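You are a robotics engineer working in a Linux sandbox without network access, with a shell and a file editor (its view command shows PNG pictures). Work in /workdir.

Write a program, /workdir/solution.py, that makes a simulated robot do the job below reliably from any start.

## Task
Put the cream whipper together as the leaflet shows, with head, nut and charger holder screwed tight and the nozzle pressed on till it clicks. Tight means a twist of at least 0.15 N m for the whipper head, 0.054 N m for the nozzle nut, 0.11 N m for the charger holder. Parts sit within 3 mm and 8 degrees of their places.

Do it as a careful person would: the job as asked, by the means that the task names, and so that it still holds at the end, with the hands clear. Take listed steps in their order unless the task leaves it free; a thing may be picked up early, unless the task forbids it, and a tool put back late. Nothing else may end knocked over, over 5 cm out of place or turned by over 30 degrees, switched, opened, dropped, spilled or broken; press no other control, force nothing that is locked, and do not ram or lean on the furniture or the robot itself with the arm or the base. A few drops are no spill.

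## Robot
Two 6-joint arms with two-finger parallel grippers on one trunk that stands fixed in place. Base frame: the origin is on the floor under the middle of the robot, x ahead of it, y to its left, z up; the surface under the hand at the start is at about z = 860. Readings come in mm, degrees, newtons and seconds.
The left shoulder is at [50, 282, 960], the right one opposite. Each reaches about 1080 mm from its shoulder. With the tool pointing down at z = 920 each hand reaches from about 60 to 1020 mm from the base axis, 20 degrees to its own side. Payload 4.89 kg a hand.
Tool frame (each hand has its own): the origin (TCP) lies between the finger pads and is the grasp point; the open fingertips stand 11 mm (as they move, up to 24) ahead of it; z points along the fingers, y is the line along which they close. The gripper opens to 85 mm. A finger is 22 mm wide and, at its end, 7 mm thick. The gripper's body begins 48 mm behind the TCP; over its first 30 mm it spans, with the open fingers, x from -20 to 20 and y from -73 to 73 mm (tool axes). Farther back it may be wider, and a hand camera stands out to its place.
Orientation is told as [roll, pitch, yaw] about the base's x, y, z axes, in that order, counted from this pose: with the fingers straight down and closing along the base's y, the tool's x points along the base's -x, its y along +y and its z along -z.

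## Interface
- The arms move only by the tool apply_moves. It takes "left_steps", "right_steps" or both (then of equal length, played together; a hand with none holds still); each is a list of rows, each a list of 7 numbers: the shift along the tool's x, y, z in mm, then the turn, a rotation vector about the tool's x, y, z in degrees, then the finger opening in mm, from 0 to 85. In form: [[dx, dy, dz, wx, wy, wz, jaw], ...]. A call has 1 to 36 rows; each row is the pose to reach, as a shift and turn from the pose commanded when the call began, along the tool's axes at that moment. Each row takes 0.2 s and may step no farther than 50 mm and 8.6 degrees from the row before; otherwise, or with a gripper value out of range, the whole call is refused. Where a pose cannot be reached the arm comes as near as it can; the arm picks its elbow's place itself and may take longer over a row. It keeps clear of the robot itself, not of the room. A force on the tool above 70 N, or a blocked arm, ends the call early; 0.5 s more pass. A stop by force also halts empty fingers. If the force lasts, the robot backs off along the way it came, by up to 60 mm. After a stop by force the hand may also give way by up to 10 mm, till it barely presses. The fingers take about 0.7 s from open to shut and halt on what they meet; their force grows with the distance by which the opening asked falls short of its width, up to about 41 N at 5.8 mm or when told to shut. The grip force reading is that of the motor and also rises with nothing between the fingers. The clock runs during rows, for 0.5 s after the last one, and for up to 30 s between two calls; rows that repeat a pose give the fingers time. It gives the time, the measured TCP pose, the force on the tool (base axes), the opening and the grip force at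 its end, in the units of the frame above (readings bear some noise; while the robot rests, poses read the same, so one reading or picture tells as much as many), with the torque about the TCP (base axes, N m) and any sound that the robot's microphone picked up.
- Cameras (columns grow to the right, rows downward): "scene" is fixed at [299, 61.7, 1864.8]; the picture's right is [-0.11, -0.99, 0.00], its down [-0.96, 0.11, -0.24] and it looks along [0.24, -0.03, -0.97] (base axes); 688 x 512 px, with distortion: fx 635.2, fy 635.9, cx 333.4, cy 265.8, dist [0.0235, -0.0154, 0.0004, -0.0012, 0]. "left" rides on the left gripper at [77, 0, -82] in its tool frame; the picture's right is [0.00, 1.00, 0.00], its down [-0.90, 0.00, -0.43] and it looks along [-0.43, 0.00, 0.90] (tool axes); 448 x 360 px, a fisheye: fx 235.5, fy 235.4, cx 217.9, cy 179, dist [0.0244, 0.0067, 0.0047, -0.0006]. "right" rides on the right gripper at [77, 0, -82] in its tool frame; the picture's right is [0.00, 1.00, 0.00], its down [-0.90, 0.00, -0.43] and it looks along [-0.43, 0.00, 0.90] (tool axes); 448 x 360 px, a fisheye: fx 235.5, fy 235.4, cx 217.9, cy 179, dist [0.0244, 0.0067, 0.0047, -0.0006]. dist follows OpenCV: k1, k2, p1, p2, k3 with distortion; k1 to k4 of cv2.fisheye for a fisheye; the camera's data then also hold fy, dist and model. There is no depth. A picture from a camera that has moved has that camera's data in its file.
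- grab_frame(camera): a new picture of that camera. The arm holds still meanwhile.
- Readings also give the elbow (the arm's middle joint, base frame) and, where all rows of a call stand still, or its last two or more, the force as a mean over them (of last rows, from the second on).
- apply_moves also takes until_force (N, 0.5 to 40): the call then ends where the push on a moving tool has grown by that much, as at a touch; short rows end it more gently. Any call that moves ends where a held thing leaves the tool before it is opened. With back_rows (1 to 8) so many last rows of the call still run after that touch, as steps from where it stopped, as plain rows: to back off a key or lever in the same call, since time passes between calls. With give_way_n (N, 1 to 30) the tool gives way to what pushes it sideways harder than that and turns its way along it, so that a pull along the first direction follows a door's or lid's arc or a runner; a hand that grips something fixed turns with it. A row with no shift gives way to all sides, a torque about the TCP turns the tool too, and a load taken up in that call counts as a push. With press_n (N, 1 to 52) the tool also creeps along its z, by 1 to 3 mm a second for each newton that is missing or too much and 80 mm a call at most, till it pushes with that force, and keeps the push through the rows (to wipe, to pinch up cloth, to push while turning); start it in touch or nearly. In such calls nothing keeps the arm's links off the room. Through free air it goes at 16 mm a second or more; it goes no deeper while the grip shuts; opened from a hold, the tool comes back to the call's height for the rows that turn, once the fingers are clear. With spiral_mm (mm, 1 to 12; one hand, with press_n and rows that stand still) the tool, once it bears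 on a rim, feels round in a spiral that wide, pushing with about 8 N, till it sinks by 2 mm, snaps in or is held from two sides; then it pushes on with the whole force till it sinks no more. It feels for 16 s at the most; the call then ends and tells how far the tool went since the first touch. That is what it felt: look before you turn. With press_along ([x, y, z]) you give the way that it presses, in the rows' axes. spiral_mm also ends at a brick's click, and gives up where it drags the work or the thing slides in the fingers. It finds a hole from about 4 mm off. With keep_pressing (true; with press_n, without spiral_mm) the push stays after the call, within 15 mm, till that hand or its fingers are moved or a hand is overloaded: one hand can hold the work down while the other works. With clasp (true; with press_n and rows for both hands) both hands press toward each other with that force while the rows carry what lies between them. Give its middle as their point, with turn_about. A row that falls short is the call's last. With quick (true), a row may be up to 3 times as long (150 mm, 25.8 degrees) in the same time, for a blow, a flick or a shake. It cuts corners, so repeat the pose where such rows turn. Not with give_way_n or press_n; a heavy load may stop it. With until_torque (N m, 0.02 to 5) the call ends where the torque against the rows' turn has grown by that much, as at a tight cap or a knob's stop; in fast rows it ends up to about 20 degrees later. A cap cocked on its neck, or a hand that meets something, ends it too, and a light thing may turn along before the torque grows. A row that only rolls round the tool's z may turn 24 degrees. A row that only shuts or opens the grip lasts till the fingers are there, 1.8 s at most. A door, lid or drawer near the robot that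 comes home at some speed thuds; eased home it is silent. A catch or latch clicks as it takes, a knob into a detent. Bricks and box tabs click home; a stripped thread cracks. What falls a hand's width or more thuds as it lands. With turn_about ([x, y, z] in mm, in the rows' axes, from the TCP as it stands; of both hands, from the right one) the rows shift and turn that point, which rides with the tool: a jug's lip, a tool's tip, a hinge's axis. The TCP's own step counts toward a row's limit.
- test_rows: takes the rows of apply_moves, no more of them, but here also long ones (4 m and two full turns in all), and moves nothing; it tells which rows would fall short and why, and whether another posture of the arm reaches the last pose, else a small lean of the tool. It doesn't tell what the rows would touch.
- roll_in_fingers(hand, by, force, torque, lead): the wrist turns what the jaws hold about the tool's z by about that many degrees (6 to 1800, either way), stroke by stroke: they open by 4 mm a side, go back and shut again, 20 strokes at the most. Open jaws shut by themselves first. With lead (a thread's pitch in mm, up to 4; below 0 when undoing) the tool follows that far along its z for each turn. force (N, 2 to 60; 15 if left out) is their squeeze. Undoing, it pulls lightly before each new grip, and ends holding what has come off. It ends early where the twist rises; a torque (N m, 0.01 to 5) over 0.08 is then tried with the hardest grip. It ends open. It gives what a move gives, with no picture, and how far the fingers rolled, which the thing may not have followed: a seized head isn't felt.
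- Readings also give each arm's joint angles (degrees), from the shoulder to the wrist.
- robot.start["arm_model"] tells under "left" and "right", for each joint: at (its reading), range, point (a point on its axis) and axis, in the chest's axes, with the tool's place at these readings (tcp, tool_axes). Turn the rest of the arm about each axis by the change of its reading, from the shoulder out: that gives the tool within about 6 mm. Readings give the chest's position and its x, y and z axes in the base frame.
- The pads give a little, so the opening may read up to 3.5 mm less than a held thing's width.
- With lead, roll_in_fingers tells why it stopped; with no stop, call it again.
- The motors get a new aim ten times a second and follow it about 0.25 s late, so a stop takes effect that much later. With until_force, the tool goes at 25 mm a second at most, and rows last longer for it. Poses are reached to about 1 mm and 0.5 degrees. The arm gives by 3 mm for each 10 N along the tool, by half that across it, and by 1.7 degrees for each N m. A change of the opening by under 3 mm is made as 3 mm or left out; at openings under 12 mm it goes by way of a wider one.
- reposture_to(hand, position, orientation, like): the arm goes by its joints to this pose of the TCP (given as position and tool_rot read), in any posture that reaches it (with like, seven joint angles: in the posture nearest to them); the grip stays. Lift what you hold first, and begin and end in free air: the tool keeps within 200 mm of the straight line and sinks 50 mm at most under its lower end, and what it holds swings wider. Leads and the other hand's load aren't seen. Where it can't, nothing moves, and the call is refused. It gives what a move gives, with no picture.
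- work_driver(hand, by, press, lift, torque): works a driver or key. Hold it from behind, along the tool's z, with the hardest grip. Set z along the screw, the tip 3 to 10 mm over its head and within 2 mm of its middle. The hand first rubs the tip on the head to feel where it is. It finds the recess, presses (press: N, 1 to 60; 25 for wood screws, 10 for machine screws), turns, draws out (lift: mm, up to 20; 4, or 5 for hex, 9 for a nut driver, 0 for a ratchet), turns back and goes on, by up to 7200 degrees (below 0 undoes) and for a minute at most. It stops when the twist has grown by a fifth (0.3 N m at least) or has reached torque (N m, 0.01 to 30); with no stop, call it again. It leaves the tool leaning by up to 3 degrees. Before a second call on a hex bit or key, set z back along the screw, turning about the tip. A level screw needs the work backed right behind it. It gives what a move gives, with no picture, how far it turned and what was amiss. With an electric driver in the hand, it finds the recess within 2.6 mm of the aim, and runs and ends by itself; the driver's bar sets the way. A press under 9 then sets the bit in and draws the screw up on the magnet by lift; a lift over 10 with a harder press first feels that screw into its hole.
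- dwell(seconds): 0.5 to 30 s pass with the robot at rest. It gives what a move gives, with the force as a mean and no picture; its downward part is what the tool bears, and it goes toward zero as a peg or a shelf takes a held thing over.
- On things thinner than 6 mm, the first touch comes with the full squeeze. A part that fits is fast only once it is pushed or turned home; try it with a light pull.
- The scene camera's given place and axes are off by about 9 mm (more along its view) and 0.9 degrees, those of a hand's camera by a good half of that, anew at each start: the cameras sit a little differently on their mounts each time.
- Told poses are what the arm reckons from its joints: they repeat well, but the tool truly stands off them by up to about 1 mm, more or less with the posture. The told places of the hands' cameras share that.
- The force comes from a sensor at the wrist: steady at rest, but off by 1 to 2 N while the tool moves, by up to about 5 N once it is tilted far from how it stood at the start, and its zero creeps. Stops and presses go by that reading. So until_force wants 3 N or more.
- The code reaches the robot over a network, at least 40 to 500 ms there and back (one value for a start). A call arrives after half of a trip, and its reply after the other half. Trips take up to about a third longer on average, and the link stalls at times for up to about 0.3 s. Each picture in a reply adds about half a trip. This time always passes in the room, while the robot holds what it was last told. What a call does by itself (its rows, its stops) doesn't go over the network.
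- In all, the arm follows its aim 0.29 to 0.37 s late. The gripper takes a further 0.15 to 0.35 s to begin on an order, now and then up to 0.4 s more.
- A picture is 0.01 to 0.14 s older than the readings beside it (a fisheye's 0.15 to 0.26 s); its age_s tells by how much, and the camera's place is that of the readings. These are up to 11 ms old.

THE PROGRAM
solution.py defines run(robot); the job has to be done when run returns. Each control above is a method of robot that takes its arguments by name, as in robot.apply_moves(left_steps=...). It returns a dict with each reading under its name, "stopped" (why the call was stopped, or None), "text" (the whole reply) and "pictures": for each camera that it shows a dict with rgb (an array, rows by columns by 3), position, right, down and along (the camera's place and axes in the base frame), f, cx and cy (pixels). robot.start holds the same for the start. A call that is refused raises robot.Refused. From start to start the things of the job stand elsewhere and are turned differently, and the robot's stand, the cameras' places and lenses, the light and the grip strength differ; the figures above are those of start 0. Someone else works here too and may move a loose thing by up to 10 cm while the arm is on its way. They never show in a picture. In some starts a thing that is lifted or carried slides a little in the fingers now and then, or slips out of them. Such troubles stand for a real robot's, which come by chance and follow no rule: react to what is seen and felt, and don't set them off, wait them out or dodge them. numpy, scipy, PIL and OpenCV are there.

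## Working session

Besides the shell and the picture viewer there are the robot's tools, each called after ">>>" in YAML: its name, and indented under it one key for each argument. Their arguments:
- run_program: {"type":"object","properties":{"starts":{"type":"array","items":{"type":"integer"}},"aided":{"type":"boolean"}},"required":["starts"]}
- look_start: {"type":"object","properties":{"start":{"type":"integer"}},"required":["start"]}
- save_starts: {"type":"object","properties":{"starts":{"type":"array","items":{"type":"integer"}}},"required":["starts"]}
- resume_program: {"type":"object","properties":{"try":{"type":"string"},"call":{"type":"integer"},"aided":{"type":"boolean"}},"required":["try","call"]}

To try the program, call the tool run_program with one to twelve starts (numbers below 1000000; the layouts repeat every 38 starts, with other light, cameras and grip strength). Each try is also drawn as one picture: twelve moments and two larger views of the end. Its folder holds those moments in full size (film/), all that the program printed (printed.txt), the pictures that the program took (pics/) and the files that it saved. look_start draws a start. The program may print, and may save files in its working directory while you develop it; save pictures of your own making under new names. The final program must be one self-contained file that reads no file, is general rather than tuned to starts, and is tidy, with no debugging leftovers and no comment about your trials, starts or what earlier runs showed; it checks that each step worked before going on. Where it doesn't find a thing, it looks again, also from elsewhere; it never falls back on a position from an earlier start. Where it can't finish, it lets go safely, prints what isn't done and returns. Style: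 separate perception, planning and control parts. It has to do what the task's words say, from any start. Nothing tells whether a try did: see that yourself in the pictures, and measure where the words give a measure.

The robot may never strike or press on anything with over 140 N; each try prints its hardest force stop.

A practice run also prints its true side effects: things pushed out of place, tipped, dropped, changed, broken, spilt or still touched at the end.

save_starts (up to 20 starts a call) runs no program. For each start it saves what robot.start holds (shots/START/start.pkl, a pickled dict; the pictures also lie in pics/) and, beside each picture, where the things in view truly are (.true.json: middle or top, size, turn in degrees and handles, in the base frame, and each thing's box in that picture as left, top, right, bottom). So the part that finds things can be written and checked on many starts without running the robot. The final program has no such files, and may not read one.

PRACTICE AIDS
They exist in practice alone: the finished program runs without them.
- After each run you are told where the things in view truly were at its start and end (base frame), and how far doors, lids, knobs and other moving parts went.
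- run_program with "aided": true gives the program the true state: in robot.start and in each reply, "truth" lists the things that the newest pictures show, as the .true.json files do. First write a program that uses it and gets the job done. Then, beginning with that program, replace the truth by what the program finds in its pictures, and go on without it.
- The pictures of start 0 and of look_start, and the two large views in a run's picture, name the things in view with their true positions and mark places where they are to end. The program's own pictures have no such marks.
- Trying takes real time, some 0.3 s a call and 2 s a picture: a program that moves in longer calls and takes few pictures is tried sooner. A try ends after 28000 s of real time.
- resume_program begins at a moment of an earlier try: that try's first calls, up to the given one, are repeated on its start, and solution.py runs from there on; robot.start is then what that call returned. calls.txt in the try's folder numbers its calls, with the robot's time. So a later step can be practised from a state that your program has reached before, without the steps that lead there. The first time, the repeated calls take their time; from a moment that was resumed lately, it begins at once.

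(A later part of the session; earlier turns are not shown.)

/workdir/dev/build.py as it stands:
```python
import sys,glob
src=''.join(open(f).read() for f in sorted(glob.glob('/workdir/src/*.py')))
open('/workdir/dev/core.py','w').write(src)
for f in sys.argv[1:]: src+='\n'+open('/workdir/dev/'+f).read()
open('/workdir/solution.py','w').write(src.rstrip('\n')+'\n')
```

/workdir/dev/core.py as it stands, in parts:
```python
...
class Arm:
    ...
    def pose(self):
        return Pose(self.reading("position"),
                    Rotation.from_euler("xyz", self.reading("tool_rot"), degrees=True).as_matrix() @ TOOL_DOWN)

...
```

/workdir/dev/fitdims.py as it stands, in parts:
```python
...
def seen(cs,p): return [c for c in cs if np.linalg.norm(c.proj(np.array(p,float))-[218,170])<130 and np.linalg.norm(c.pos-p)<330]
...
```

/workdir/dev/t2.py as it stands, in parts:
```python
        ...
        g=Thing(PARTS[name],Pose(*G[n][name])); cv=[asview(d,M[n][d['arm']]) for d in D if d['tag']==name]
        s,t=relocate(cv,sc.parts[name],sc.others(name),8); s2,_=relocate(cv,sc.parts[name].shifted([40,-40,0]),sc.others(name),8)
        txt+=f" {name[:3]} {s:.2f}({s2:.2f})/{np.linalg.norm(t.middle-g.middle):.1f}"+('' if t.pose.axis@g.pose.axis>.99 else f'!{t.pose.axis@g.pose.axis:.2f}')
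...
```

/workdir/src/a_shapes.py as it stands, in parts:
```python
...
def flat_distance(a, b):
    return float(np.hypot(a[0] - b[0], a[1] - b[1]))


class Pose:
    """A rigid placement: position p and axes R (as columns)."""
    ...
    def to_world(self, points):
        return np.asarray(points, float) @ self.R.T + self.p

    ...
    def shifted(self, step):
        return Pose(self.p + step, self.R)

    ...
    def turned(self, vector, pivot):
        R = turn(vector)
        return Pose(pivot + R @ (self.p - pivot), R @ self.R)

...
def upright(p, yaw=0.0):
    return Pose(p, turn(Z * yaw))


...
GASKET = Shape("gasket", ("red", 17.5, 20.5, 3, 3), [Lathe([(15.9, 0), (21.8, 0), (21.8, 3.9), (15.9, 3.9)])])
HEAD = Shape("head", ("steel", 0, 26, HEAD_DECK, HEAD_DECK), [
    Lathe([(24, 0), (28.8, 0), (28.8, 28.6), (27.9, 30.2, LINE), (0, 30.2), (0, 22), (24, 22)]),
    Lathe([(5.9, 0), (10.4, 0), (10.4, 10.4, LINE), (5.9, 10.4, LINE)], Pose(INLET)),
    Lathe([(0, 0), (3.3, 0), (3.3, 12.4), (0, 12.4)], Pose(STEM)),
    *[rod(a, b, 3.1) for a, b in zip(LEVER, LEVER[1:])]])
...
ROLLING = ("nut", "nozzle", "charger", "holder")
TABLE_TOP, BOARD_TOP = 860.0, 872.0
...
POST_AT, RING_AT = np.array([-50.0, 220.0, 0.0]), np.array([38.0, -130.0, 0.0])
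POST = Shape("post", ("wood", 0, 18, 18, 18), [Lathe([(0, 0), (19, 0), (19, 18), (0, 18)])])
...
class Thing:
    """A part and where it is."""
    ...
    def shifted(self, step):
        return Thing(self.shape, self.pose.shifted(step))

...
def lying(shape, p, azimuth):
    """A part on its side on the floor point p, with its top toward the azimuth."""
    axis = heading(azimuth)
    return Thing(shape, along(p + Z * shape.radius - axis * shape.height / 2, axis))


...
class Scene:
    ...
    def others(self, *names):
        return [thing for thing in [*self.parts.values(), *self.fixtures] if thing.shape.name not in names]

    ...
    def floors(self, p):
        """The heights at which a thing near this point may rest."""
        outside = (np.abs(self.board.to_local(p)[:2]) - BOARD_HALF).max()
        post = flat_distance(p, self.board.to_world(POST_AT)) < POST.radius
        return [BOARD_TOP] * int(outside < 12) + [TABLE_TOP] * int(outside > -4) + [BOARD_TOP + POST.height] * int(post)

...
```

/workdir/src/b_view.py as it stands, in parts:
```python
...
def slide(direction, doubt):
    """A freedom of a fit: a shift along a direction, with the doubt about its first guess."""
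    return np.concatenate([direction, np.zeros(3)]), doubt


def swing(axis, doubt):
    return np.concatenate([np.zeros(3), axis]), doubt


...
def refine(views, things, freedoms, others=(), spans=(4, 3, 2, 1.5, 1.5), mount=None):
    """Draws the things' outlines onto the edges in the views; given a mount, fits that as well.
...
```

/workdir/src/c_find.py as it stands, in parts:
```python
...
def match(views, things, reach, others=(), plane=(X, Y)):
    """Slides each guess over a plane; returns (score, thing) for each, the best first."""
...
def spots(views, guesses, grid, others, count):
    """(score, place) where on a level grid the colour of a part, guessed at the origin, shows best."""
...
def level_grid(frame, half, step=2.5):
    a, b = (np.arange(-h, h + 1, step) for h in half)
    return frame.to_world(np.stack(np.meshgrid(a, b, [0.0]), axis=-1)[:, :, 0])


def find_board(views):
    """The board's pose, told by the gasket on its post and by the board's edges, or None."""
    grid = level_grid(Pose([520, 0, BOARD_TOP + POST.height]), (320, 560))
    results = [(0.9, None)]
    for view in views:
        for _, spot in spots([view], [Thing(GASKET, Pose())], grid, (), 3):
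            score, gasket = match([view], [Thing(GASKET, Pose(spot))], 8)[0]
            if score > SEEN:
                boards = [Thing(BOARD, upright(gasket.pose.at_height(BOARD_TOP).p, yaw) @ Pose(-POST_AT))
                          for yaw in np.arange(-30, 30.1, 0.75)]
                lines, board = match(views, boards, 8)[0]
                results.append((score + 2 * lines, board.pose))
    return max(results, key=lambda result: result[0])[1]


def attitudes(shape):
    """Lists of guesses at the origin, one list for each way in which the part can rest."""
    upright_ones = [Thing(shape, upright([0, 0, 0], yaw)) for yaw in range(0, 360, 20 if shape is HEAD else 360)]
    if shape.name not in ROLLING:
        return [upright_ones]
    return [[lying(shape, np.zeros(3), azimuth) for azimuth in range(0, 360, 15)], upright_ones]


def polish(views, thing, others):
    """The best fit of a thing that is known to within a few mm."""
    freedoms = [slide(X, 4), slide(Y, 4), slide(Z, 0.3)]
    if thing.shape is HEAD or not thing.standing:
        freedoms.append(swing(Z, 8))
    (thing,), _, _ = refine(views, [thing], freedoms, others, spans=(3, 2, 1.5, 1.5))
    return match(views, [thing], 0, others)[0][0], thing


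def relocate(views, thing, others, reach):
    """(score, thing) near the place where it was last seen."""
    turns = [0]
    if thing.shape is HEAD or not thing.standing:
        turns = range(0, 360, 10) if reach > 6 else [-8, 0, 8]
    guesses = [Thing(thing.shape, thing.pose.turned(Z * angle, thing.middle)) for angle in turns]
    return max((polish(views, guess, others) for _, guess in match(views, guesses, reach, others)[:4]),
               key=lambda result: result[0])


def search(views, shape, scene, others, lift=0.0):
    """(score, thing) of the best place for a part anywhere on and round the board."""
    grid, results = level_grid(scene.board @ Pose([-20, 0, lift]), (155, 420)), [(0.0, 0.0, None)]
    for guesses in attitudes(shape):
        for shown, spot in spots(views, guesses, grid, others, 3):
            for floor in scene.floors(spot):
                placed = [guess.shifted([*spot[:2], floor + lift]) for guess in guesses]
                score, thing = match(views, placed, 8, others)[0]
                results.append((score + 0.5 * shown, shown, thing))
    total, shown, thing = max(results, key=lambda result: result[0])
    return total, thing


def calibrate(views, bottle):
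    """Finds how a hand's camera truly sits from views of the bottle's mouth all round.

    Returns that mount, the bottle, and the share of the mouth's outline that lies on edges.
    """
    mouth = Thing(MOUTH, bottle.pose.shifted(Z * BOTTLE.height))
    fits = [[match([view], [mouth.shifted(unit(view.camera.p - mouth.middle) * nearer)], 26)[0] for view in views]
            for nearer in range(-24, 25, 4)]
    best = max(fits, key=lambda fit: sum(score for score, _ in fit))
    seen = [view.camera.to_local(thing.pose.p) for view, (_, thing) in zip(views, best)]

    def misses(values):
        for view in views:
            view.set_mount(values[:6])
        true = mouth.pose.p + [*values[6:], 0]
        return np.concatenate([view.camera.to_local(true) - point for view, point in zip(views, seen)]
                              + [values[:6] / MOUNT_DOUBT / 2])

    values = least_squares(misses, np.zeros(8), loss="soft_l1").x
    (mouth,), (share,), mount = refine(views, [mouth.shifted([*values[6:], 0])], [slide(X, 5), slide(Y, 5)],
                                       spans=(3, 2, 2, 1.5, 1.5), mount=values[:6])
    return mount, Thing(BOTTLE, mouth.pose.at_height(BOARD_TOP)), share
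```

```bash
cd /workdir && python3 - <<'E'
s=open('src/c_find.py').read()
i=s.index('def attitudes('); j=s.index('def calibrate(')
s=s[:i]+'''def attitudes(shape):
    """Lists of guesses at the origin, one list for each way in which the part can rest."""
    standing = [Thing(shape, upright([0, 0, 0], yaw)) for yaw in range(0, 360, 15 if shape is HEAD else 360)]
    if shape is GASKET:
        return [standing, [standing[0].shifted(Z * POST.height)]]
    if shape.name in ROLLING:
        return [standing, [lying(shape, np.zeros(3), azimuth) for azimuth in range(0, 360, 12)]]
    return [standing]


def polish(views, thing, others):
    """(score, thing) of the best fit of a thing that is known to within about 2 mm."""
    freedoms = [slide(X, 4), slide(Y, 4), slide(Z, 0.15)]
    if thing.shape is HEAD or not thing.standing:
        freedoms.append(swing(Z, 8))
    (thing,), _, _ = refine(views, [thing], freedoms, others, spans=(3, 2, 1.5, 1.5))
    return match(views, [thing], 0, others)[0]


def best_of(results):
    return max(results, key=lambda result: result[0], default=(0.0, None))


def track(views, thing, others, reach):
    """(score, thing) for a thing that may have shifted a little since it was last seen."""
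    angles = (-16, -8, 0, 8, 16) if thing.shape is HEAD or not thing.standing else (0,)
    guesses = [Thing(thing.shape, thing.pose.turned(Z * angle, thing.middle)) for angle in angles]
    return polish(views, match(views, guesses, reach, others)[0][1], others)


def recognise(views, guesses, spot, floors, others):
    """(score, thing) for the best of the guesses, set down near a spot on one of the floors."""
    placed = [guess.shifted([*spot[:2], floor]) for guess in guesses for floor in floors]
    ranked = match(views, placed, max(9, 0.3 * guesses[0].shape.height * (not guesses[0].standing)), others)
    turned_round = [result for result in ranked if result[1].pose.axis @ ranked[0][1].pose.axis < -0.9]
    return best_of(polish(views, thing, others) for _, thing in ranked[:2] + turned_round[:1])


def search(views, shape, scene, others):
    """(score, thing) of the best place for a part anywhere on and round the board."""
    grid, results = level_grid(scene.board @ Pose([-20, 0, 0]), (155, 420)), []
    for guesses in attitudes(shape):
        found = spots(views, guesses, grid, others, 4)
        for shown, spot in found:
            if shown > 0.3 * found[0][0]:
                score, thing = recognise(views, guesses, spot, scene.floors(spot), others)
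                results.append((score + 0.3 * shown, thing))
    return best_of(results)


'''+s[j:]
s=s.replace("    return max(results, key=lambda result: result[0])[1]","    return best_of(results)[1]")
open('src/c_find.py','w').write(s)
s=open('src/a_shapes.py').read()
s=s.replace('''        post = flat_distance(p, self.board.to_world(POST_AT)) < POST.radius
''','').replace(" + [BOARD_TOP + POST.height] * int(post)","")
open('src/a_shapes.py','w').write(s)
s=open('dev/t2.py').read()
s=s.replace("s,t=relocate(cv,sc.parts[name],sc.others(name),8); s2,_=relocate(cv,sc.parts[name].shifted([40,-40,0]),sc.others(name),8)",
"p=sc.parts[name].middle; rr=[recognise(cv,gs,p,sc.floors(p),sc.others(name)) for gs in attitudes(g.shape)]; s,t=best_of(rr); s2=min(r[0] for r in rr)")
open('dev/t2.py','w').write(s)
E
python3 dev/build.py; python3 dev/t2.py
```

```text
38 [2.99 2.34] 0.72/6 0.82/2 bot 0.88/0.3 hea 0.82/0.6 tub 0.84/0.8 gas 0.99/0.6 hol 0.90/0.9 cha 0.88/0.6 noz 0.82/0.6 nut 0.64/0.7 12
     hea 0.62(0.62)/1.0 tub 0.68(0.68)/0.1 gas 0.89(0.05)/0.1 hol 0.72(0.23)/0.6 cha 0.67(0.19)/0.6 noz 0.63(0.33)/0.4 nut 0.55(0.38)/0.4 15
39 [0.82 1.64] 0.73/5 0.64/8 bot 0.80/0.3 hea 0.68/0.3 tub 0.75/0.5 gas 1.07/0.8 hol 0.57/0.9 cha 0.88/0.7 noz 0.55/1.2 nut 0.43/0.4 13
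     hea 0.50(0.50)/0.6 tub 0.61(0.61)/0.1 gas 0.87(0.05)/0.1 hol 0.60(0.18)/0.9 cha 0.73(0.29)/0.1 noz 0.65(0.36)/0.4 nut 0.43(0.31)/0.2 16
40 [-6.45 -2.95] 0.85/1 0.78/11 bot 0.91/0.1 hea 0.70/0.9 tub 0.77/0.3 gas 1.05/0.6 hol 0.63/0.5 cha 0.83/0.4 noz 0.73/1.7 nut 0.61/1.8 16
     hea 0.61(0.61)/0.5 tub 0.48(0.48)/0.4 gas 0.88(0.44)/0.1 hol 0.65(0.18)/0.6 cha 0.71(0.21)/0.2 noz 0.68(0.19)/0.2 nut 0.45(0.33)/0.5 19
41 [-2.02 -1.43] 0.72/3 0.85/6 bot 0.89/0.5 hea 0.79/0.6 tub 0.88/0.6 gas 1.04/0.6 hol 0.50/4.5!-1.0 cha 0.85/0.7 noz 0.86/0.9 nut 0.62/1.6 17
     hea 0.60(0.60)/0.3 tub 0.64(0.64)/0.2 gas 0.89(0.30)/0.0 hol 0.57(0.16)/0.6 cha 0.73(0.22)/0.1 noz 0.74(0.42)/0.4 nut 0.56(0.39)/0.3 20
43 [5.01 1.52] 0.58/8 0.83/5 bot 0.89/0.2 hea 0.83/0.1 tub 0.92/0.4 gas 1.06/0.5 hol 0.74/0.4 cha 0.95/0.2 noz 0.68/0.9 nut 0.62/0.4 17
     hea 0.66(0.66)/0.8 tub 0.67(0.67)/0.3 gas 0.87(0.28)/0.1 hol 0.65(0.26)/0.3 cha 0.76(0.24)/0.1 noz 0.64(0.29)/0.2 nut 0.47(0.37)/0.5 19
44 [ 4.74 -5.12] 0.58/17 0.69/6 bot 0.77/0.1 hea 0.58/1.2 tub 0.77/0.3 gas 0.89/0.2 hol 0.78/0.7 cha 0.93/0.3 noz 0.86/0.4 nut 0.66/1.4 18
     hea 0.59(0.59)/0.4 tub 0.59(0.59)/0.2 gas 0.89(0.46)/0.1 hol 0.67(0.12)/0.9 cha 0.70(0.27)/0.5 noz 0.65(0.41)/0.4 nut 0.50(0.37)/0.2 22
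45 [-3.42 -5.83] 0.75/5 0.82/4 bot 0.88/0.6 hea 0.78/1.4 tub 0.90/0.6 gas 1.09/0.9 hol 0.79/1.2 cha 0.83/1.6 noz 0.74/0.8 nut 0.61/0.3 14
     hea 0.68(0.68)/0.2 tub 0.69(0.69)/0.3 gas 0.88(0.41)/0.1 hol 0.59(0.15)/0.7 cha 0.71(0.21)/0.1 noz 0.63(0.34)/0.4 nut 0.54(0.38)/0.1 18
46 [-3.78 -7.6 ] 0.70/1 0.82/2 bot 0.87/0.2 hea 0.86/0.5 tub 0.87/0.3 gas 1.04/0.5 hol 0.80/1.3 cha 0.92/0.7 noz 0.84/0.7 nut 0.61/1.1 15
     hea 0.66(0.66)/0.7 tub 0.67(0.67)/0.3 gas 0.88(0.41)/0.1 hol 0.69(0.28)/1.2 cha 0.73(0.25)/0.0 noz 0.69(0.23)/0.4 nut 0.57(0.36)/0.2 17
47 [-1.76  8.  ] 0.87/1 0.85/7 bot 0.89/0.5 hea 0.84/0.9 tub 0.92/0.5 gas 1.07/0.5 hol 0.76/1.2 cha 0.83/0.7 noz 0.83/0.7 nut 0.57/1.1 16
     hea 0.65(0.65)/0.5 tub 0.68(0.68)/0.2 gas 0.89(0.38)/0.1 hol 0.64(0.22)/0.6 cha 0.75(0.26)/0.3 noz 0.72(0.24)/0.4 nut 0.51(0.38)/0.2 20
```

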